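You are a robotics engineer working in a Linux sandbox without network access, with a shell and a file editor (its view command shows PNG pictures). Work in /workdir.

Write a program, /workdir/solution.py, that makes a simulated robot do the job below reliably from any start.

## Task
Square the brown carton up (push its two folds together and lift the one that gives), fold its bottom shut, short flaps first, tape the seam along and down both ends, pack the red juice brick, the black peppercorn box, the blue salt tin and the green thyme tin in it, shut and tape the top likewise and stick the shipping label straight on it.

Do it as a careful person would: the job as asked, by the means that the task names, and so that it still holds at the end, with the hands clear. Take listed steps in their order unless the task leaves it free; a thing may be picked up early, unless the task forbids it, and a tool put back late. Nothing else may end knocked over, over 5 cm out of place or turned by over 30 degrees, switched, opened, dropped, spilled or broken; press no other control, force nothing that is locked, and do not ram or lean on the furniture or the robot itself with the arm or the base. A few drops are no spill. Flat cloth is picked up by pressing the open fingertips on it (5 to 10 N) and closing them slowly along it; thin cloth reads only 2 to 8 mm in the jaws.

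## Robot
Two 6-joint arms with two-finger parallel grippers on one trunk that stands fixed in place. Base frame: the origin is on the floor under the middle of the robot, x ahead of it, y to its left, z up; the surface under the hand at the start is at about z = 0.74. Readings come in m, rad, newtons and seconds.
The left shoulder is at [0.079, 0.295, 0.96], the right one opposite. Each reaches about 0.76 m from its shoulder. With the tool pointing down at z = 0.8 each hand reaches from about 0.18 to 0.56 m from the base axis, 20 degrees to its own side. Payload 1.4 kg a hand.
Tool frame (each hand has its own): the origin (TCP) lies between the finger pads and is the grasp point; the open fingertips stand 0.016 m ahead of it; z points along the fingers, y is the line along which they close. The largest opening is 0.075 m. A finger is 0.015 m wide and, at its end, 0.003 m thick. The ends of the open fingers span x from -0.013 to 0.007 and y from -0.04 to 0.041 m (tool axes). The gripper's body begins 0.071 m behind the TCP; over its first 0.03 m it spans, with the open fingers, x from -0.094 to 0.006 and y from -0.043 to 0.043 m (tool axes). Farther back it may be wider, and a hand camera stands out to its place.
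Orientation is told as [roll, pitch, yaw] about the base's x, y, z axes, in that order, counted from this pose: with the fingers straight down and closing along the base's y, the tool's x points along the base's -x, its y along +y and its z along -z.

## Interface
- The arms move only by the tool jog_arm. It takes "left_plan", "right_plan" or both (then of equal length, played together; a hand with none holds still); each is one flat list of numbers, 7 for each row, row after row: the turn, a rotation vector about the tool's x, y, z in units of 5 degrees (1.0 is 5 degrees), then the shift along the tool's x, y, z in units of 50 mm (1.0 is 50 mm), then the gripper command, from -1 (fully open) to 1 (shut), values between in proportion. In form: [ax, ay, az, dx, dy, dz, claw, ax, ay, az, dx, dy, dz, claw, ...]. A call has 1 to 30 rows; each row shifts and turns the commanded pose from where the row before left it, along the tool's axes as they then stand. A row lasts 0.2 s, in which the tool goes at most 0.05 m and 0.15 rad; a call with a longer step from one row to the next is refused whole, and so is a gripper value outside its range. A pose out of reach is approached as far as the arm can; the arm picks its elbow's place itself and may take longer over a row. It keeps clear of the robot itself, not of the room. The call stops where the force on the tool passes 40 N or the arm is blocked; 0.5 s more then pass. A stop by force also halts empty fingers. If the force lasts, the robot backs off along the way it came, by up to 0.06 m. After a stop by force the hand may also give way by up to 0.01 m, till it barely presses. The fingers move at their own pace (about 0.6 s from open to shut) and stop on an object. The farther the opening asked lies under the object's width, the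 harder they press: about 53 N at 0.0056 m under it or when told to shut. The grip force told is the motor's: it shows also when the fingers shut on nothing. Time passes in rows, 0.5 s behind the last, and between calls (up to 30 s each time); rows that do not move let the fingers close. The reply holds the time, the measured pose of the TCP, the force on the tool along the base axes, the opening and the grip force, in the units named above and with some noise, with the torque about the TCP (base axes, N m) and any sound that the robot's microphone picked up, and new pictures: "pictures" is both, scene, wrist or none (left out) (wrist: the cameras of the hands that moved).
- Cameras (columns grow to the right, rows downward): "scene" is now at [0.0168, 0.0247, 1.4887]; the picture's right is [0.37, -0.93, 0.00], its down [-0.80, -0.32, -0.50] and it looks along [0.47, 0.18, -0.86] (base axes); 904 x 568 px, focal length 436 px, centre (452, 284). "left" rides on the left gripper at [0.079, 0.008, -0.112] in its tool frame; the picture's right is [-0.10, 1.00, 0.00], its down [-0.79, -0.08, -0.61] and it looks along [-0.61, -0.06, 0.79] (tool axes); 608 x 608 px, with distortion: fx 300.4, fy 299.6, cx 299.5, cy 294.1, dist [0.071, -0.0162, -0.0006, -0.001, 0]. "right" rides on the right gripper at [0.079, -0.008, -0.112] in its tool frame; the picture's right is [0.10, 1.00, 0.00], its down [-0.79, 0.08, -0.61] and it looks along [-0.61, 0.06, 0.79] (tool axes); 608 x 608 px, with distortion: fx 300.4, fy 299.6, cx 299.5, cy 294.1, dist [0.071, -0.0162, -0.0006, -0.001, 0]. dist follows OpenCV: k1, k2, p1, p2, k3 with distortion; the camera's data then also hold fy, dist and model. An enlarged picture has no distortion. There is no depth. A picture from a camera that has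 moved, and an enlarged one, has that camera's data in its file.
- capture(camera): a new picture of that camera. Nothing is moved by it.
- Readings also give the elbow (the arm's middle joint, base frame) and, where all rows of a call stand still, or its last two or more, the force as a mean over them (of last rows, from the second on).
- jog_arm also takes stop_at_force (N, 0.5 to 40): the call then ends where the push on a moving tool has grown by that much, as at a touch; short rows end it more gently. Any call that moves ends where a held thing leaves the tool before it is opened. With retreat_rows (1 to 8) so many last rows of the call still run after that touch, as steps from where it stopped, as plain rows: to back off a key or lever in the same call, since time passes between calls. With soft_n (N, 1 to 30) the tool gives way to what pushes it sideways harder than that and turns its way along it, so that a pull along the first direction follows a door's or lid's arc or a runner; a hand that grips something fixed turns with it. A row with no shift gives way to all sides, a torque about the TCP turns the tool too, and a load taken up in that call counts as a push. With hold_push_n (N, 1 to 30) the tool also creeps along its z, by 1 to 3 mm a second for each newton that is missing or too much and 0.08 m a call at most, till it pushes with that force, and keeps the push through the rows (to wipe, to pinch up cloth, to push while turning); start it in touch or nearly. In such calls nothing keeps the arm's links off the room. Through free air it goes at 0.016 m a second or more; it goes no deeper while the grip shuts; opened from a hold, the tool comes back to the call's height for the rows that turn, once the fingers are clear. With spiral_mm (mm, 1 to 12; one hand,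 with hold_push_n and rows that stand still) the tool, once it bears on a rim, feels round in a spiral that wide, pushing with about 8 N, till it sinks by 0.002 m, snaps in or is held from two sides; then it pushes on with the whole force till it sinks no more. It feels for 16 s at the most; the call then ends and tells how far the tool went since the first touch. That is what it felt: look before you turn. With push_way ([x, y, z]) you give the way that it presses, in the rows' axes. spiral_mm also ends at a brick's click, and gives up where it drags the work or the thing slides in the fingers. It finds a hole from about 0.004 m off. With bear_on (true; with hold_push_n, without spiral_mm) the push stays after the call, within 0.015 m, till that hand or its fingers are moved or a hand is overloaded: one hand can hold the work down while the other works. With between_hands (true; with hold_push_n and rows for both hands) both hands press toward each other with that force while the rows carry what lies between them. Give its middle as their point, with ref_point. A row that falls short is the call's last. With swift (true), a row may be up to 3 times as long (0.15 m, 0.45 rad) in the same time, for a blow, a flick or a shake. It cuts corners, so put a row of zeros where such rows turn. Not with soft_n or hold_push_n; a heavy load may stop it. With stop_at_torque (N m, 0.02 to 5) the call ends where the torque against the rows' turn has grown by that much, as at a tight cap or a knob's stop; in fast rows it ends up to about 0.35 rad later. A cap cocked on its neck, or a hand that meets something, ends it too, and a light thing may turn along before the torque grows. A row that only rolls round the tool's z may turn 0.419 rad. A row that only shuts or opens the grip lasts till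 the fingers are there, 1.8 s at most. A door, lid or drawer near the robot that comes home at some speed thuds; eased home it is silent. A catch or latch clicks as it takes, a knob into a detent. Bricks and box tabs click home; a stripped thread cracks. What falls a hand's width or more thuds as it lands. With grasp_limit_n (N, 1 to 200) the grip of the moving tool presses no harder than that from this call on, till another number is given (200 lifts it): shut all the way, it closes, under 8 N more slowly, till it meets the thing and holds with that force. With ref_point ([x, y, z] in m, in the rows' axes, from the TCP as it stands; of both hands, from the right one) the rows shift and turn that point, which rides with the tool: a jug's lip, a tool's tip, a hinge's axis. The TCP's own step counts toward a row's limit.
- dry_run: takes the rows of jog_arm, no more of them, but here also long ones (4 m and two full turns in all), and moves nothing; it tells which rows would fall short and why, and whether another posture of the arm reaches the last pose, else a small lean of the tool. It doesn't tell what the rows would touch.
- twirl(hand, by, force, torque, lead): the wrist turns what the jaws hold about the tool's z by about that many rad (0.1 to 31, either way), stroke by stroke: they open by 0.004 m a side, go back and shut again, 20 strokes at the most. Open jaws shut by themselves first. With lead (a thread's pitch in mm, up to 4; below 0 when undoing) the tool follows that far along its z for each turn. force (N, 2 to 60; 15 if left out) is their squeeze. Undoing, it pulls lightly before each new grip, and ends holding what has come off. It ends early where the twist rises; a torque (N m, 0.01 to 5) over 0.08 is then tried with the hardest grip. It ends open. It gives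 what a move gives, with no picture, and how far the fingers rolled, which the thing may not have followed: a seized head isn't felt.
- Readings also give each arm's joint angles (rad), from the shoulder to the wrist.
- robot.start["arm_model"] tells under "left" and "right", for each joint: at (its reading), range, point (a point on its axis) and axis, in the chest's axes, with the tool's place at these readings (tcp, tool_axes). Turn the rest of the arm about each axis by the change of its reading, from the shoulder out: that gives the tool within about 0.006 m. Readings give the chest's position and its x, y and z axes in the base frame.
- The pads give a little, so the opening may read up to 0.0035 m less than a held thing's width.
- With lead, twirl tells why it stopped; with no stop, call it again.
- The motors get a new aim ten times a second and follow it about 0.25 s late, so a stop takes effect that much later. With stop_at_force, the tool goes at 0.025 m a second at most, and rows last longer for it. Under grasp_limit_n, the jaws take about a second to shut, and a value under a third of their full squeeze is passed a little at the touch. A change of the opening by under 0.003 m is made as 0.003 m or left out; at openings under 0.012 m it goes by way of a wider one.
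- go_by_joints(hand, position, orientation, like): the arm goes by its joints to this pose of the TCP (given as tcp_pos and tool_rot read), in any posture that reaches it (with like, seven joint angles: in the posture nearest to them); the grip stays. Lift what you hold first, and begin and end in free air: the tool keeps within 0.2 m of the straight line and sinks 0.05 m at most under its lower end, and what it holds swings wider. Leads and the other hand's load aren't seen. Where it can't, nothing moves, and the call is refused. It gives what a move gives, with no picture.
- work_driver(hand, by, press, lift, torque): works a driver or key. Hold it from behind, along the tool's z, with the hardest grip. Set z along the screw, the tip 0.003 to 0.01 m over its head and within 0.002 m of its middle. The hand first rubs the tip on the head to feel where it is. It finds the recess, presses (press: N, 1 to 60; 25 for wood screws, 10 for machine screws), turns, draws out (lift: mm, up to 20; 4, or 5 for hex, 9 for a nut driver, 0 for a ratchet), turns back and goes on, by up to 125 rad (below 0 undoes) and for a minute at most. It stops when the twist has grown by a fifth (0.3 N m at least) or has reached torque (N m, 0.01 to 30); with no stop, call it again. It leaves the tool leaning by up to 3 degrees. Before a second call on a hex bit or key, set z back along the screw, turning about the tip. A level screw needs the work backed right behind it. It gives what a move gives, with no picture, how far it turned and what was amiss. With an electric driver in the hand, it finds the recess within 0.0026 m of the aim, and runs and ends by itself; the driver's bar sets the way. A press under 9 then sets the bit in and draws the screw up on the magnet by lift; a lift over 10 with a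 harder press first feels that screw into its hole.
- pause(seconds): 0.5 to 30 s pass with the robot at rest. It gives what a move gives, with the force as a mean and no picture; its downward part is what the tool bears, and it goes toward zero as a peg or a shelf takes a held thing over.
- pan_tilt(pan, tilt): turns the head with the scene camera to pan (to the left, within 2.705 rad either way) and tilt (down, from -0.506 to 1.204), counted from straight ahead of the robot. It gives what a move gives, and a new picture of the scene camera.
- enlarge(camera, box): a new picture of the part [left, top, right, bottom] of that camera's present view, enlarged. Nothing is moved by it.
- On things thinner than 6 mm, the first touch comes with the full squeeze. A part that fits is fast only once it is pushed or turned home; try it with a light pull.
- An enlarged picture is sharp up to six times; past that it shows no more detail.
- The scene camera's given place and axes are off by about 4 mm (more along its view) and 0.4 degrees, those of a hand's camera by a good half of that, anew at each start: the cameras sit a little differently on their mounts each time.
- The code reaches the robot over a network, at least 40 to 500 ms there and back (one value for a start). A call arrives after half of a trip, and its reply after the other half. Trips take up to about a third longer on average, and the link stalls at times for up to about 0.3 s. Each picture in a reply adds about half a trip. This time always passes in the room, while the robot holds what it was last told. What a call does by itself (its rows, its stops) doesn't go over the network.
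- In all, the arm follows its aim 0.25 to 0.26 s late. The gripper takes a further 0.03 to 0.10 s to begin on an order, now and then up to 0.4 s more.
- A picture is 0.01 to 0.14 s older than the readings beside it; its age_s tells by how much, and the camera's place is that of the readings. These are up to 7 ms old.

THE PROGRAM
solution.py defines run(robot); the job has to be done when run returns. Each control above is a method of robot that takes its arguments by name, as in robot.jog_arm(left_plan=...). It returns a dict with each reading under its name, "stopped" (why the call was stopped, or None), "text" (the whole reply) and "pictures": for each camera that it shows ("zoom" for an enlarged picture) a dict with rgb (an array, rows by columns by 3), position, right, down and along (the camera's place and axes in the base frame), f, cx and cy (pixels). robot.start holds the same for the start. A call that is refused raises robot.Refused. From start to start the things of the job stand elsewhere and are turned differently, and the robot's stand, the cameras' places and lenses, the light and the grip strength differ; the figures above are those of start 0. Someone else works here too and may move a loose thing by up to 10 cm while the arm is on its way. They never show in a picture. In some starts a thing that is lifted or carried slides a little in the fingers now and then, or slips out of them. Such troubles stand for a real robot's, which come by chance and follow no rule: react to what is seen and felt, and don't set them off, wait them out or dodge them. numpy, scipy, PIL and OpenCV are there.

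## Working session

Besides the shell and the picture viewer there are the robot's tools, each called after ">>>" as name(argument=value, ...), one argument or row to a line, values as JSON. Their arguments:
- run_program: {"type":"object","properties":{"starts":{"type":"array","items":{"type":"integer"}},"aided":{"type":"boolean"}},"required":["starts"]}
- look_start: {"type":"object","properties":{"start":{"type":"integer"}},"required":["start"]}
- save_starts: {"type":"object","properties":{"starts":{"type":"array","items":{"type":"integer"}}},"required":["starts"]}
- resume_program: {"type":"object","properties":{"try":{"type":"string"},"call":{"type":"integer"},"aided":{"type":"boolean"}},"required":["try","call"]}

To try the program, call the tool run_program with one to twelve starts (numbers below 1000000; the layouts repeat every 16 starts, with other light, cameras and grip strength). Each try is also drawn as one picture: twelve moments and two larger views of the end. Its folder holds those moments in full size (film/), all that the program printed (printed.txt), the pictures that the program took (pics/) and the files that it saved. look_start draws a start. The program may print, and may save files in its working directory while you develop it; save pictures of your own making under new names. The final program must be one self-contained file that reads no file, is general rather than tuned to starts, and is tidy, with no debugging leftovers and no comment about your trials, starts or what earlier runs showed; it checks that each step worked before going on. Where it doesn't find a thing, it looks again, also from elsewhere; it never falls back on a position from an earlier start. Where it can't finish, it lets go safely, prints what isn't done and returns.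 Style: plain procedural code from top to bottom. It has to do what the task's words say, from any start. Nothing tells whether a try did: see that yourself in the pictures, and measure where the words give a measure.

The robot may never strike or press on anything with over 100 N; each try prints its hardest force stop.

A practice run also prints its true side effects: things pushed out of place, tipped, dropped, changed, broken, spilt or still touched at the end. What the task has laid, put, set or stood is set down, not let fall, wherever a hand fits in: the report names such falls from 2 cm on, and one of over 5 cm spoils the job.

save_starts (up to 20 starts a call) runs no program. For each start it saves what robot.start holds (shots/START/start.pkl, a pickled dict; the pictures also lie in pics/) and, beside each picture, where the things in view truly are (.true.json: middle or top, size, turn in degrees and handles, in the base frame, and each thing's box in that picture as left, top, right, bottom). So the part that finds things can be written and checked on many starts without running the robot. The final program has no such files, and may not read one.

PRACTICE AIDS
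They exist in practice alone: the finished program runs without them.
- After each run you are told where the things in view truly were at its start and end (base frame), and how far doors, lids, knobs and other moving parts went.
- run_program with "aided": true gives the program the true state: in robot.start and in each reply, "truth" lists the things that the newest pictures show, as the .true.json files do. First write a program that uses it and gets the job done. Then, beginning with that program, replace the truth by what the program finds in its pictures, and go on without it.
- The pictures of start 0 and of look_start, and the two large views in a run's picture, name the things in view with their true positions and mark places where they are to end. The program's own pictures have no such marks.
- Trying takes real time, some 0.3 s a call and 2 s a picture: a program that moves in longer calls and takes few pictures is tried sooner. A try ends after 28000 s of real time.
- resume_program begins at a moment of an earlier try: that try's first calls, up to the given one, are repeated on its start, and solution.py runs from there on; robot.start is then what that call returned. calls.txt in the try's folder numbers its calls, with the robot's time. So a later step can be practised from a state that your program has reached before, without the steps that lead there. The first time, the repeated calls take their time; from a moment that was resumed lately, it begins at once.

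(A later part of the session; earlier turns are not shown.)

```bash
cd /workdir && cat src/h_pack.py src/i_room.py
```

```text
# ---- packing
FLOOR = TABLE + 2 * BOARD + 0.001
SLOTS = {'red juice brick': (-0.05, 0.034), 'black peppercorn box': (-0.05, -0.034), 'blue salt tin': (0.035, 0.034), 'green thyme tin': (0.035, -0.034)}
def bending_ways(K, flaps, i, angle):
    boards = panels(K, S['skew'], flaps); F, half = boards.pop(8 + (i + 2) % 4)
    steps = [turned(flaps, 1, {i: a}) for a in np.linspace(flaps[1, i], angle * D, 9)]
    def way(*how):
        T = pinch(half[0], *how)
        return [shifted(T, -0.05 * T[:3, 2]), T]
    R, rating = pick('right', F, ways(way, (1, -1), (120, 105, 135), half[0] - V(0.012, 0.027), (1, -1)), 0.012, width=0.03, skip=['arm'], carton=boards); yield R, rating, steps
    pitches = [(p, q) for p in (0, -10, -20, -30) for q in (-20, -30)]
    L, rating = sweep('left', K, i, steps, 0.02, 0.058, pitches, ROLLS, (0, -0.02, 0.02), R, V(-0.04, 0, 0.13) if i % 2 else V(0, 0, 0.09), -1); yield L, rating, steps
def bend_flap(i, angle):
    """Hold the carton by the opposite top flap, and bend this one outward to this angle, or as far as there is room; it springs halfway back."""
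    K = S['K']; angle = search(lambda a: (way[1] + 0.5 for way in bending_ways(K, S['flaps'], i, a)), angle + V(0, 10, 20), V(0, 0.25, 0.5))[0]; ((above, hold), _, steps), (L, _, _) = best(*bending_ways(K, S['flaps'], i, angle))
    pinch_flap('right', above, hold); travel('left', L[0], 0.02); follow(K, {'left': (i, L, 0.02, 5 if i % 2 else 7)}, steps, hold, -1)
    go('left', L[-3], L[-4], L[-5], L[-1]); push('right', hold, 0 * Z); jaws('right', 0.03); go('right', above)
    set_carton(K, S['skew'], turned(steps[-1], 1, {i: angle / 2 * D}))
def bend(i, angle):
    work(lambda: bend_flap(i, angle), lambda: measure(1, some_flaps(1, [i], 10)) and S['flaps'][1, i] < -25 * D)
def item_grip(half, grasp, turn=0):
    """The hand's pose in an item's frame: the jaws close along its y, on its upper part."""
    lean, along, twist = grasp
    return frame(rz(turn * D), 0 * Z) @ tool(lean, twist, 180, (half[0] - half[1]) * along, 0, half[2] - 0.017)
def item_balls(half): return np.column_stack([np.vstack([CORNERS, CORNERS[::2] * V(1, 0, 1), CORNERS[::2] * V(0, 1, 1)]) * (half - 0.006), np.full(16, 0.006)])
def jaws_for(half): return min(2 * half[1] + 0.022, 0.075)
# A grasp is the fingers' lean, their place along the item and their twist; the awkward ones only serve to move an item.
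GRASPS = [(lean, 0.5, 0) for lean in (0, 8, 15, 22, -8, 32)]
AWKWARD = [(lean, along, twist) for twist in (0, 14, -14) for along in (0.5, -1) for lean in (-24, 15, 28, 40)]
HOLDS = list(itertools.product(GRASPS, HANDS))
def taking_way(name, G, grasp, hand):
    """The best way down onto this item in this frame, by this grasp."""
    half = S['things'][name][0][1]; turns = range(0, 360, 20) if abs(half[0] - half[1]) < 0.001 else (0, 180)
    return pick(hand, G, ways(lambda t: [shifted(item_grip(half, grasp, t), z * Z) for z in (0.08, 0)], turns), 0.008, width=jaws_for(half), skip=[name])
def out_from_under(G, half):
    """The step that takes an item out from under the label's free end."""
    P = at(inv(S['at']['label']) @ G, GRID * half); under = (np.abs(P[:, 1]) < 0.056) & (P[:, 0] < 0)
    return -S['at']['label'][:3, 0] * (P[under, 0] + LABEL[0] / 2 + 0.012).max(initial=0)
def take_item(name, grasp, hand):
    G, half = S['things'][name][0]; (_, grip), _ = best(taking_way(name, G, grasp, hand))[0]
    take(hand, name, inv(G) @ grip, jaws_for(half), 2 * half[1], 10); carry(hand, inv(item_grip(half, grasp)), item_balls(half)); S['load'][hand] = Z, 0 * Z
    T = shifted(pose(hand), out_from_under(G, half)); go(hand, shifted(T, 0.008 * Z), shifted(T, 0.08 * Z))
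def any_grasp(name, G, hands=HANDS):
    """The best grasp and hand for this item in this frame, and their rating."""
    choices = [(grasp, hand) for grasp in GRASPS + AWKWARD for hand in hands]
    return search(lambda how: [taking_way(name, G, *how)[1]], choices, np.arange(len(choices)) * 0.005)
def bulk(name): return box(S['K'], LENGTH + 2 * BOARD, WIDTH + 2 * BOARD, HEIGHT) if name == 'carton' else S['things'][name][0]
def shoving_width(name): return min(2 * bulk(name)[1][1] - 0.025, 0.06 if name == 'label' else 0.07)
def shoving_way(name, axis, far, force, hand):
    """The best way for both fingertips to push a thing so far with this force, on the side that faces away from this axis."""
    G, half = bulk(name); along = unit(force * V(1, 1, 0)); step = far * along; behind = G[:3, 3] - half[2] * Z - (axis + along / dot(along, axis)) / 2 * (dot(np.abs(axis @ G[:3, :3]), half) + 0.005)
    stops = (0, 0.015, 0.09), (0, 0.015, 0), *[(part, 0, 0) for part in np.linspace(0, 1, 3 + 2 * (far > 0.09))], (1, 0.015, 0), (1, 0.015, 0.045), (1, 0.015, 0.09)
    def way(pitch, roll, camera, height):
        R = rz(heading(axis)) @ rx(roll * D) @ aim_axes(pitch * D, 0, camera * D); flank = (2 - height) * half[2] * max(-np.tan(pitch * D), 0)
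        return [frame(R, behind + part * step - (back + flank) * axis + height * half[2] * Z - up * unit(R[:, 2] - 0.5 * Z)) for part, back, up in stops]
    options = ways(way, (55, 45, 30, 15, 0, -10, -20), ROLLS, (0, 180), (0.7, 1, 1.35))
    # Fingers that lean back and aside at once bear unevenly on the thing's upper edge, and turn it.
    options[1].reshape(7, 7, 2, 3)[5:, 1:] += 0.005
    moving = [(np.array([shifted(T, part * step) for part, _, _ in stops]), half) for T, half in S['things'][name]]
    return pick(hand, np.eye(4), options, 0.004, 0.9 * force, width=shoving_width(name), skip={name} - {'carton'}, touch=['carton'], tips=8, carton=moving + S['things']['carton'] * (name != 'carton'))
def shove(name, axis, far, force, hand):
    """Push a thing along the table with about this force, harder while it lags, and sideways while it strays."""
    (near, behind, *on, back, _, off), _ = best(shoving_way(name, axis, far, force, hand))[0]; step = (on[-1] - on[0])[:3, 3]; aside = np.cross(Z, axis); steer = 0
    P('  shove', name, hand, np.round(step, 3), round(_, 1))  # dev
    travel(hand, near, shoving_width(name)); go(hand, between(near, behind, 0.8)); servo(hand, behind, limit=5); part = 0.7
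    for T in on:
        while True:
            push(hand, T, part * force + steer * norm(force) * aside, 0.04); lag = T[:3, 3] - tip(hand); steer = np.clip(steer + 6 * dot(lag, aside), -0.3, 0.3)
            P('    lag', np.round([dot(lag, axis), dot(lag, aside), lag[2]], 3), round(part, 2), round(steer, 2))  # dev
            if part > 1.35 or dot(lag, axis) < 0.004: break
            part += 0.12
    loc(on[-1], 'shoved')  # dev
    if name == 'carton': set_carton(shifted(S['K'], step), S['skew'], S['flaps'])
    else: set_thing(name, shifted(S['at'][name], step))
    push(hand, back, 0 * Z); go(hand, off)
def shove_item(name):
    """Push an item that cannot be gripped where it lies along the table, to where it can."""
    G, half = S['things'][name][0]; choices = [(level(a * D), far, 2 * level(a * D), hand) for far in (0.04, 0.08, 0.12) for a in range(0, 360, 15) for hand in HANDS]
    def rate(how):
        T = shifted(G, how[0] * how[1]); yield min(inside(T[:3, 3]) - 0.04, clearance([(between(G, T, t), half) for t in (0.33, 0.67, 1)], name) + 0.004) / 0.008
        yield any_grasp(name, T)[1]
        yield shoving_way(name, *how)[1]
    shove(name, *search(rate, choices, [3 * how[1] for how in choices])[0]); park(); locate(name)
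# About where the carton will stand open for packing.
PACKING = place(0.44, -0.03, 160 * D) @ offset(0, 0, HEIGHT / 2 + BOARD)
def handy(name, G):
    """How well an item in this frame can be taken while the carton stands open for packing."""
    things = S['things']; S['things'] = things if 'packed' in things else dict(things, carton=panels(PACKING, 90 * D, V((90, 90, 90, 90), (-45, -52, 0, 0)) * D))
    rating = min(box_gap(b, G[:3, 3])[0] for b in S['things']['carton']) / 0.08, search(lambda how: [taking_way(name, G, *how)[1]], HOLDS[:8], np.zeros(8))[1]; S['things'] = things
    return min(rating)
def aloof(G):
    """How well an item in this frame keeps out of the room that the opening will take up."""
    return min([box_gap(b, G[:3, 3])[0] for b in S['busy']], default=1) / 0.04 - 1
def is_free(p, name):
    """Whether this spot is one that the right hand could put a small item on, were this item gone."""
    return 0.22 < norm((p - BASE['right'])[:2]) < 0.56 and inside(p) > 0.045 and aloof(offset(*p)) > 0.3 and clearance([box(offset(*p), 0.05, 0.05, 0.03)], name) > 0.02
def move_item(name, work, least=0):
    """Set an item down on a free spot, far from the place of the work, and handy for packing if there is such a spot; else where the other hand can take it on."""
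    def carry_item():
        locate(name)
        if any_grasp(name, S['things'][name][0][0])[1] < 0: shove_item(name)
        G, half = S['things'][name][0]; grasps = {hand: any_grasp(name, G, [hand]) for hand in HANDS}; choices, prices = [], []
        def rate(how):
            T, grasp, hand = how
            yield min(grasps[hand][1] + 0.3, max(aloof(T), 0.3))
            yield min(inside(T[:3, 3]) - 0.04, clearance([(shifted(T, half[2] * Z), half), (T, half)], name) - 0.015) / 0.02
            yield taking_way(name, T, grasp, hand)[1]
            yield max(handy(name, T), 0.4)
            if aloof(T) < 0: yield max(0.05, *[taking_way(name, T, plain, OTHER[hand])[1] - 0.6 for plain in GRASPS[:3]])
        spots = spread_over(S['at']['table'] @ offset(0, 0, half[2]), TOP[1], 0.025); free = spots[[is_free(p, name) for p in spots]]
        for ((grasp, hand), _), p in itertools.product(grasps.values(), spots):
            for turn in (0, 0.6, -0.6)[:1 + 2 * int(half[0] > half[1])] * int(0.22 < norm((p - BASE[hand])[:2]) < 0.56):
                choices.append((frame(rz(heading(p - BASE['left' if p[1] > -0.15 else 'right']) + turn), p), grasp, hand))
                waste = sum(box_gap((choices[-1][0], half), free) < 0.05) / (len(free) + 10) + (norm(p - G[:3, 3]) < 0.06)
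                prices.append(0.5 - min(norm(p[:2] - work[:2, 3]), 0.45) + 0.4 * waste + 0.02 * min((GRASPS + AWKWARD).index(grasp), 8) + 0.03 * (hand == 'right'))
        (goal, grasp, hand), rating = search(rate, choices, prices); (_, down), _ = best(taking_way(name, goal, grasp, hand))[0]
        P('  item', name, hand, np.round(G[:2, 3], 3), np.round(goal[:2, 3], 3), grasp, round(rating, 2))  # dev
        if rating < least: raise Failed('there is no free spot for the %s' % name)
        take_item(name, grasp, hand); _, G, T = S['taken'][hand]; S['taken'][hand] = name, down @ inv(T) @ G, down; put_back(hand)
    def seen():
        park(); locate(name)
        return True
    persist(carry_item, seen, 4, strict=True)
def plan_room(rate, choices, prices):
    """The best choice, its rating, and the items that have to be moved for it, if that helps much."""
    choice, rating = search(rate, choices, prices); items = {name: S['things'].pop(name) for name in ITEMS if name in S['things'] and rating < 0.75}; in_the_way = []
    other, better = search(rate, choices, prices) if items else (choice, rating)
    if better > rating + 0.25:
        choice, rating = other, better
        for name in items:
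            S['things'][name] = items[name]
            if search(rate, [choice], [0])[1] < rating - 0.15: in_the_way.append(name); del S['things'][name]
    S['things'].update(items)
    return choice, rating, in_the_way
def make_room(rate, choices, prices, work=None):
    """The best choice and its rating, with the items moved away from the place of the work, or else from the chosen frame."""
    choice, rating, in_the_way = plan_room(rate, choices, prices)
    for name in in_the_way: move_item(name, choice if work is None else work)
    return choice, rating
def floor(): return frame(rz(heading(np.sign(S['K'][0, 0]) * S['K'][:3, 0])), V(*S['K'][:2, 3], FLOOR))
def slots(name):
    """The places for an item, on the carton's floor or on what is packed, and their prices; its own corner is cheapest."""
    own = V(*SLOTS[name], 0); free = [V(x, y, 0) for x in (-0.065, -0.05, -0.025, 0, 0.02, 0.035, 0.05, 0.065) for y in (0.034, -0.034)]
    tops = [at(inv(floor()), at(T, 0, 0, half[2])) for T, half in S['packed'].values() if T[2, 3] < FLOOR + 0.03]
    prices = V(*[(norm(p - own) > 0) * 0.3 + norm(p - own) for p in free], *[0.55] * len(tops))
    return free + tops, prices + [0.5 * sum(norm(p - tried) < 0.03 for tried in S['blocked']) for p in free + tops]
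def packing_ways(name, slot, grasp, hand):
    """The best way to take this item by this grasp, and to set it on this place in the carton."""
    G, half = S['things'][name][0]; grip = item_grip(half, grasp)
    yield taking_way(name, G, grasp, hand)
    def way(tilt, pitch, turn, du, lean):
        T = frame(rx(tilt * D) @ ry(pitch * D) @ rz(turn * D), slot + V(du, 0, half[2] + 0.015)) @ grip; entry, mouth = tool(lean, 0, 180, -0.06, 0, 0.207), tool(lean, 0, 180, -0.02, 0, 0.152)
        over = shifted(T, V(0, -T[1, 2] * 0.03, 0.04))
        return [entry, mouth, between(mouth, over, 0.6), over, T]
    options = ways(way, np.copysign(V(12, 17, 22), slot[1]), (0, 6, -6, 12), (0, 10, -10), (0, 0.006, -0.006), (15, 25)); carry(hand, inv(grip), item_balls(half))
    rated = pick(hand, floor(), options, 0.01, width=2 * half[1] + 0.008, skip=[name]); carry(hand, None, None)
    yield rated
def put_in(name):
    """Take an item gently, and set it down in its corner of the carton."""
    def plan(): return search(lambda how: (r for _, r in packing_ways(name, slot, *how)), HOLDS, [0.02 * GRASPS.index(grasp) + 0.2 * (grasp[0] > 30) + 0.1 * HANDS.index(hand) for grasp, hand in HOLDS])
    def fit(slot): return search(lambda grasp: [list(packing_ways(name, slot, grasp, 'left'))[1][1]], GRASPS[:3], np.arange(3) * 0.1)[1]
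    def lower():
        go(hand, way[1]); servo(hand, way[1], 1); go(hand, *way[2:4], speed=0.08); servo(hand, way[3], limit=6)
        go(hand, way[4], speed=0.05); push(hand, shifted(way[4], -0.012 * Z), -3 * Z); T = pose(hand) @ inv(item_grip(half, grasp))
        loc(np.eye(4), name)  # dev
        if T[2, 3] > FLOOR + slot[2] + half[2] + 0.022 or opening(hand) < half[1]: raise Failed('the %s does not get to the bottom' % name)
        release(hand, 2 * half[1] + 0.01); S['packed'][name] = frame(rz(heading(T[:3, 0])), V(*T[:2, 3], FLOOR + slot[2] + half[2])), half
        P('   item', TR.get(name), np.round(T[:3, 3], 3))  # dev
    locate(name); slot = search(lambda slot: [fit(slot) + 0.75], *slots(name))[0]; room = fit(slot); (grasp, hand), rating = plan()
    P('  slot', name, slot, round(room, 2), hand, grasp, round(rating, 2))  # dev
    if rating < min(0.5, room - 0.25): move_item(name, S['K']); (grasp, hand), rating = plan()
    _, (way, _) = best(*packing_ways(name, slot, grasp, hand)); half = S['things'][name][0][1]
    take_item(name, grasp, hand); travel(hand, way[0], speed=0.15); trouble = attempt(lower)
    go(hand, *[T for T in way[:0:-1] if T[2, 3] > tip(hand)[2] - 0.015], way[0])
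    if trouble: S['blocked'].append(slot); raise Failed(trouble)
# The items' red and blue against their green, as logarithms, beyond those of the card.
TINTS = {None: (0, 0), 'red juice brick': (0.7, 0.3), 'black peppercorn box': (-0.2, 0.28), 'blue salt tin': (-0.55, 0.6), 'green thyme tin': (-0.5, 0)}
def seen_inside(pic):
    """The boxes round the items that show on the carton's floor."""
    F = floor() @ offset(-0.09, -0.07, 0); grid = np.stack(np.meshgrid(np.arange(180), np.arange(140), [34]), -1)[:, :, 0] / 1000; found = {}
    tint = np.log(sample(cv2.GaussianBlur(pic['rgb'], (0, 0), 1.5), pixel(pic, at(F, grid))) + 4); tint = tint[..., ::2] - tint[..., 1:2]; tint -= np.median(tint, (0, 1))
    nearest = norm(tint[:, :, None] - np.array(list(TINTS.values()))).argmin(-1); taken = np.zeros(nearest.shape, np.uint8)
    for name in ITEMS:
        mask = np.uint8(cv2.blur(np.float32(nearest == list(TINTS).index(name)) * (1 - taken), (15, 15)) > 0.4)
        for rim in cv2.findContours(mask, cv2.RETR_EXTERNAL, cv2.CHAIN_APPROX_SIMPLE)[0]:
            if cv2.contourArea(rim) < 650: continue
            middle, size, turn = cv2.minAreaRect(rim); height = 2 * S['kind'][name][1]; cv2.drawContours(taken, [rim], -1, 1, cv2.FILLED); cv2.drawContours(taken, [rim], -1, 1, 7)
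            found[name] = box(F @ frame(rz(turn * D), V(*middle, height * 500) / 1000), *V(*size) / 1000, height)
    return found
def is_packed(name):
    """Look into the carton, and note where the items have come to lie."""
    park(); seen = seen_inside(close_up(S['K'][:3, 3], 0.14))
    P('  inside', *[(n[:3], np.round(at(inv(floor()), T[:3, 3])[:2], 3), np.round(half[:2] * 2, 3)) for n, (T, half) in seen.items()])  # dev
    for n in seen.keys() & {name, *S['packed']}:
        if n not in S['packed'] or S['packed'][n][0][2, 3] - S['packed'][n][1][2] < FLOOR + 0.02: S['packed'][n] = seen[n]; S['at'].pop(n, None); S['things'].pop(n, None)
    S['things']['packed'] = list(S['packed'].values())
    return measure() and name in S['packed']
def pack():
    """Spread the top flaps that are in the way, and put the items in."""
    S['packed'] = {}; S['things']['packed'] = []; bend(sides(S['K'], (0, 2))[0], -85); bend(ends(S['K'])[0], -110)
    mark('spread')  # dev
    for name in SLOTS: S['blocked'] = []; work(lambda: put_in(name), lambda: is_packed(name))
    del S['things']['packed']
# ---- making room on a crowded table
def drawing_way(name, top, step):
    """The best way for the right hand's open fingertips to ride on this point of a thing's top, by this step."""
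    out = heading(top - BASE['right']) / D; stops = (0, 0.04), (0, 0), (0.5, 0), (1, 0), (1, 0.04)
    options = ways(lambda lean, aside, camera: [tool(lean, out + aside, camera, top + part * step + up * Z) for part, up in stops], (0, 10, 20), (0, 40, -40), (180, 0))
    return pick('right', np.eye(4), options, 0.01, width=0.055, skip=[name])
def draw_along(name, top, step):
    """Press on a thing's top, and draw it along the table by this step."""
    (above, *way, off), _ = best(drawing_way(name, top, step))[0]
    travel('right', above, 0.055); servo('right', shifted(way[0], 0.012 * Z)); push('right', way[0], -8 * Z); push('right', way, 2 * unit(step) - 8 * Z, 0.04)
    for force in (3.5, 5, 6.5, 8):
        loc(way[-1], 'drawn')  # dev
        if dot(way[-1][:3, 3] - tip('right'), unit(step)) > 0.005: push('right', way[-1], force * unit(step) - 8 * Z, 0.04)
    lift_off('right', way[-1], (off - way[-1])[:3, 3])
def free_gun():
    """If the gun lies too near the robot to be gripped, draw it away; it will be put back as near its place as the hand gets."""
    def reach(G): return max(gun_reach(grip, G) for grip in GRIPS)
    def draw_gun():
        now = S['at']['gun']; draw_along('gun', at(now @ ROLL[0], 0, 0, ROLL[1][2]), 0.06 * away); set_thing('gun', shifted(now, 0.05 * away))
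    def drawn():
        park(); locate('gun')
        return reach(S['at']['gun']) > 0.3
    if reach(S['at']['gun']) > -0.3: return
    spots = [shifted(S['at']['gun'] @ frame(rz(turn * D), 0 * Z), 0.03 * level(a * D)) for turn in (0, 12, -12) for a in range(0, 360, 30)]
    S['home']['gun'] = max(spots, key=lambda G: reach(G) + reach(between(S['at']['gun'], G, 0.7))); away = unit((S['home']['gun'] - S['at']['gun'])[:3, 3]); persist(draw_gun, drawn)
def lane(G):
    """The room that the label's feeder takes up on its way between this frame and the one beside its own place."""
    home = S['home']['label']; x, y, _ = at(inv(home), G[:3, 3])
    return home @ offset(x, y / 2, 0) @ FEEDER[0], FEEDER[1] + abs(y) / 2 * Y
def slide_feeder(goal):
    """Push the label's feeder along one of its axes into this frame, a step at a time, and straighten it by degrees; pushing a little upward eases it."""
    def rest(): return (goal - S['at']['label'])[:3, 3]
    course = max([*goal[:3, :2].T, *-goal[:3, :2].T], key=lambda axis: dot(axis, rest())); doubt = {'left': 0.25, 'right': 0}; stuck = 0
    for _ in range(20):
        way = dot(rest(), course); askew = heading((inv(goal) @ S['at']['label'])[:3, 0]); straight = abs(askew) < 15 * D
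        if way < (0.01 if straight else -0.015): return
        turn = askew - np.clip(askew, -12 * D, 12 * D); axis = rz(turn) @ course; slant = np.clip(dot(rest(), np.cross(Z, course)) / 0.08, -0.27, 0.27)
        force = 11.5 * rz(np.clip(slant - turn, -0.27, 0.27)) @ axis + 3.5 * Z
        choices = [(axis, min(far, max(way, 0.01 + 0.01 * (not straight)) + min(0.007 * stuck, 0.014)), force, hand) for far in (0.05, 0.1, 0.15)[:1 + 2 * int(straight)] for hand in HANDS]
        how = search(lambda how: [shoving_way('label', *how)[1]], choices, [0.45 - 3 * far + doubt[hand] for _, far, _, hand in choices])[0]
        if attempt(shove, 'label', *how): let_go()
        park(); locate('label'); stuck = (stuck + 1) * (dot(rest(), course) > way - 0.012); doubt[how[3]] += 0.15 * (stuck > 0)
    raise Failed("the label's feeder does not slide")
def move_items(names):
    """Move these items out of the way, the easiest to grip first."""
    names = list(names)
    while names: move_item(names.pop(np.argmax([any_grasp(name, S['things'][name][0][0])[1] for name in names])), PACKING)
def clear_table():
    """Plan where the carton is to be opened, and move the items, the label's feeder and the gun that would be in the way."""
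    free_gun(); things = dict(S['things']); home = S['at']['label']
    for name in ('gun', *ITEMS): del S['things'][name]
    def rate(G):
        set_thing('label', G); yield 1 if G is home else clearance([lane(G)], 'label') / 0.008
        yield search(opening_rating, *opening_spots())[1]
    shifts = [V(x, y * side, 0) for x, y in ((0.027, 0.027), (0.028, 0.3), (0.028, 0.35), (0.028, 0.4)) for side in (1, -1)]
    aside = search(rate, [home] + [home @ offset(*shift) for shift in shifts], np.r_[0, 0.5 + norm(np.array(shifts))])[0]
    set_thing('label', aside); goal = search(opening_rating, *opening_spots())[0]
    P('  feeder', np.round(at(inv(home), aside[:3, 3]), 3), 'opening', np.round(goal[:2, 3], 3), round(heading(goal[:3, 0]) / D))  # dev
    S['busy'] = [lane(aside), *panels(*raised(goal, 135)), *[(T @ SHEET[0], SHEET[1]) for T in sheet_path(sheet(), goal)[0]]]; set_thing('label', home); S['things'] = things
    def in_the_way(name): return aside is not home and aloof(S['at'][name]) < 0
    names = [name for name in ITEMS if handy(name, S['things'][name][0][0]) < 0.5 or in_the_way(name)]
    first = [name for name in names if aside is not home and box_gap(lane(aside), S['at'][name][:3, 3])[0] < 0.11]; move_items(first)
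    for G in (home @ offset(at(inv(home), aside[:3, 3])[0], 0, 0), aside) * (aside is not home): slide_feeder(G)
    del S['busy'][0]; move_items([name for name in names if name not in first]); move_items(filter(in_the_way, ITEMS)); clear_gun()
def feeder_back():
    """Draw the carton out of the way to the label if need be, and slide the label's feeder back if it is far from its place."""
    home, now = S['home']['label'], S['at']['label']; K, *shape = carton_state()
    def away(): return norm((S['at']['label'] - home)[:3, 3]) > 0.047
    def clear(): return min(box_gap(lane(now), at(T, CORNERS * half)).min() for T, half in S['things']['carton'])
    def rate(step):
        set_carton(shifted(K, step), *shape); yield min(clear() - 0.02, clearance(S['things']['carton']), inside(at(S['K'], CORNERS * V(0.1, 0.07, 0)))) / 0.025
        yield drawing_way('carton', seam(K)[:3, 3], step)[1]
        yield best_label_grip()[1]
    def draw_carton(): draw_along('carton', seam(S['K'])[:3, 3], spot - S['K'][:3, 3]); set_carton(frame(S['K'][:3, :3], spot), *shape)
    if not away() and best_label_grip()[1] > -0.2: return
    goal = home @ offset(0.015, 0, 0) if away() else now
    steps = spread_over(np.eye(4), V(0.21, 0.21), 0.03); set_thing('label', goal); spot = K[:3, 3] + search(rate, steps, norm(steps))[0]; set_thing('label', now); set_carton(K, *shape)
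    P('  spot', np.round(spot, 3))  # dev
    persist(draw_carton, lambda: measure() and norm(spot - S['K'][:3, 3]) < 0.02); locate('label')
    for _ in range(3):
        if away(): slide_feeder(goal)
    if away(): raise Failed("the label's feeder is not back in its place")
```

```bash
cd /workdir && cat src/j_run.py src/z_dev.py
```

```text
# ---- the job
def work_rating(K):
    """How well the upper end can be folded and taped with the carton in this frame."""
    end = upper_end(K); left, right = sides(K, (0, 2)); flaps = turned(S['flaps'], end, {left: -47 * D, ends(K)[0]: -52 * D * end})
    creased = turned(flaps, end, {1: 48 * D, 3: 48 * D}); locked = turned(flaps, end, {1: 86 * D, 3: 86 * D, left: 44 * D})
    if end: yield clearance(panels(K, S['skew'], turned(flaps, end, {left: -85 * D}))) / 0.05
    yield from (way[1] for way in taping_ways(K, locked))
    yield from (way[1] + 0.3 for way in [*[crease_way('right', K, flaps, i) for i in (1, 3)], *locking_ways(K, creased), *long_flap_ways(K, locked, right)])
    if end: yield from (way[1] + 0.5 for way in bending_ways(K, S['flaps'], left, -85))
def stand(end):
    """Stand the carton where the hands can work on it, with this end up."""
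    spots = np.array(list(itertools.product(V(0.405, 0.42, 0.435) + 0.015 * end, np.arange(-0.085 + 0.02 * end, 0.06, 0.02), (160, 155, 165) + (-20, -25, -15) * end)))
    prices = 3 * norm(spots[:, :2] - V(0.42 + 0.015 * end, -0.045)) + np.abs(spots[:, 2] % 180 - 160) / 150 + 0.1 * end * (spots[:, 1] < -0.05)
    def rate(K):
        yield carton_path(S['K'], K)[1]
        yield from work_rating(K)
        yield max(way[1] for way in carry_ways(K, end)) + 0.1
    S['spot'] = make_room(rate, [standing(x, y, turn * D, end) for x, y, turn in spots], prices)[0]; bring(S['spot'])
def turn_over():
    def tipped():
        measure(1, 6); K = S['K']
        if K[2, 2] < -0.7 and not tape_shows(()): set_carton(resting(K @ frame(ry(np.pi), 0 * Z), S['skew'], S['flaps']), S['skew'], S['flaps']); measure(1, 6)
        return S['K'][2, 2] > -0.7
    persist(tip_over, tipped)
    mark('tipped')  # dev
    stand(1)
STEPS = [('finding the things', survey), ('making room', clear_table), ('squaring the carton up', square_up), ('standing it bottom up', lambda: stand(0)),
         ('folding the bottom', shut_end), ('taping the bottom', tape_seam), ('turning the carton over', turn_over), ('packing', pack), ('folding the top', shut_end), ('taping the top', tape_seam),
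         ('putting the gun back', lambda: move_gun(S['home']['gun'])), ('putting the feeder back', feeder_back), ('sticking the label on', stick_label)]
def run(robot):
    begin(robot)
    first = restore()  # dev
    for k, (name, step) in enumerate(STEPS):
        if k < first or k > LAST: continue  # dev
        S['step'] = k; P('BEGIN', name, S['n'], round(S['last']['t']))  # dev
        trouble = attempt(step)
        if trouble:
            let_go(); attempt(park); print('Stopped, as %s. Not done: %s.' % (trouble, ', '.join(name for name, _ in STEPS[k:])))
            P('FAILED', name, trouble)  # dev
            return
        S['step'] = k + 1; mark('s%d' % (k + 1))  # dev
    P('DONE')  # dev
# ---- practice only
WHICH = []
def why(hand, poses, enough, skip=(), force=None, **kw):
    q, m = ik(hand, np.array(poses)); names = list(S['things']) + ['arm']; out = {'reach': (round(m.min(), 2), int(m.argmin()), np.round(q[m.argmin()], 1).tolist())} if m.min() < enough * 10 else {}
    base = gap(hand, q, skip=names, **kw)
    for n in names + ['self']:
        g = gap(hand, q, skip=[k for k in names if k != n or k in skip], **kw); g = g if n == 'self' else np.where(g < base, g, 1)
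        if g.min() < enough: out[n] = (round(g.min(), 3), int(g.argmin()))
    return str(out).replace('np.float64', '')
TR = {}
def truth():
    T = {t['name'].replace('brown carton ', ''): t for t in S['last'].get('truth', [])}; TR.update(T)
    return T
def show(tag=''):
    T = truth(); c = T.get('brown carton')
    P('   T', tag, (c['centre'], c['yaw'], c['tilt']) if c else None, ' '.join('%s:%.0f' % (''.join(w[0] for w in n.split()), t['now']) for n, t in sorted(T.items()) if abs(t.get('now', 0)) > 2 and n not in ('back wall',)))
def true_frame(name): return frame(rz(TR[name]['yaw'] * D), TR[name]['centre'])
MARKS = {}
def mark(name):
    MARKS[name] = pickle.dumps(({k: v for k, v in S.items() if k not in ('robot', 'last')}, TR)); P('MARK', name, S['n'])
    pickle.dump(MARKS, open('marks.pkl', 'wb'))
def restore():
    import base64, zlib
    truth()
    if 'STATE' not in globals(): return 0
    s, t = pickle.loads(zlib.decompress(base64.b64decode(STATE[1]))); S.update(s); TR.update(t); S['sent'] = s.get('sent', dict(s['aim'])); S['taped'] = s['taped'] if np.ndim(s.get('taped')) else np.array([s['step'] > 5, s['step'] > 9])
    return S['step']
LAST = 99
import pickle
np.set_printoptions(suppress=True, precision=4, linewidth=200)
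LOG = []
def P(*a):
    if not LOG: LOG.append(open('log.txt', 'w'))
    print(*a, file=LOG[0], flush=True)
def loc(C,tag):
    show(tag);P('      ',*['%s %s %s'%(h[0],np.round(at(inv(C),tip(h)),3),np.round(C[:3,:3].T@felt(h),1)) for h in HANDS])
def draw(pic,solids,name):
    im=np.ascontiguousarray(pic['rgb'].astype(np.uint8)[:,:,::-1]);im[pic['hidden']>0,0]=140
    for group in solids:
        for u in outline(pic,group)[3]: cv2.circle(im,tuple(int(a) for a in u),1,(255,255,0),-1)
    cv2.imwrite(name,im)
def report(tag,pic=None):
    T,h=S['things']['carton'][0];c=truth().get('brown carton')
    P('  ==',tag,'front wall err',c and np.round((T[:3,3]-c['centre'])*1e3),'K',np.round(S['K'][:3,3],3),'long axis %.1f skew %.1f'%(heading(S['K'][:3,0])/D,S['skew']/D),np.round(S['flaps']/D).astype(int).tolist());show()
    if pic is not None: draw(pic,[solids(S['things']['carton'])],'fit_%03d.jpg'%S['n'])
def versus(name,T,tag=''):
    t=TR.get({'gun': 'red tape gun', 'label': 'shipping label', 'carton': 'brown carton'}.get(name, name))
    e=t and wrap(heading(T[:3,0])-t['yaw']*D-np.pi/2*(name in ('label','carton')))
    P('  at',name.split()[0],tag,np.round(T[:3,3],3),round(heading(T[:3,0])/D),*(('err',np.round((T[:3,3]-t['centre'])*1e3).astype(int),0 if 'tin' in name else round((wrap(2*e)/2 if name in ITEMS else e)/D,1)) if t else ()))
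```

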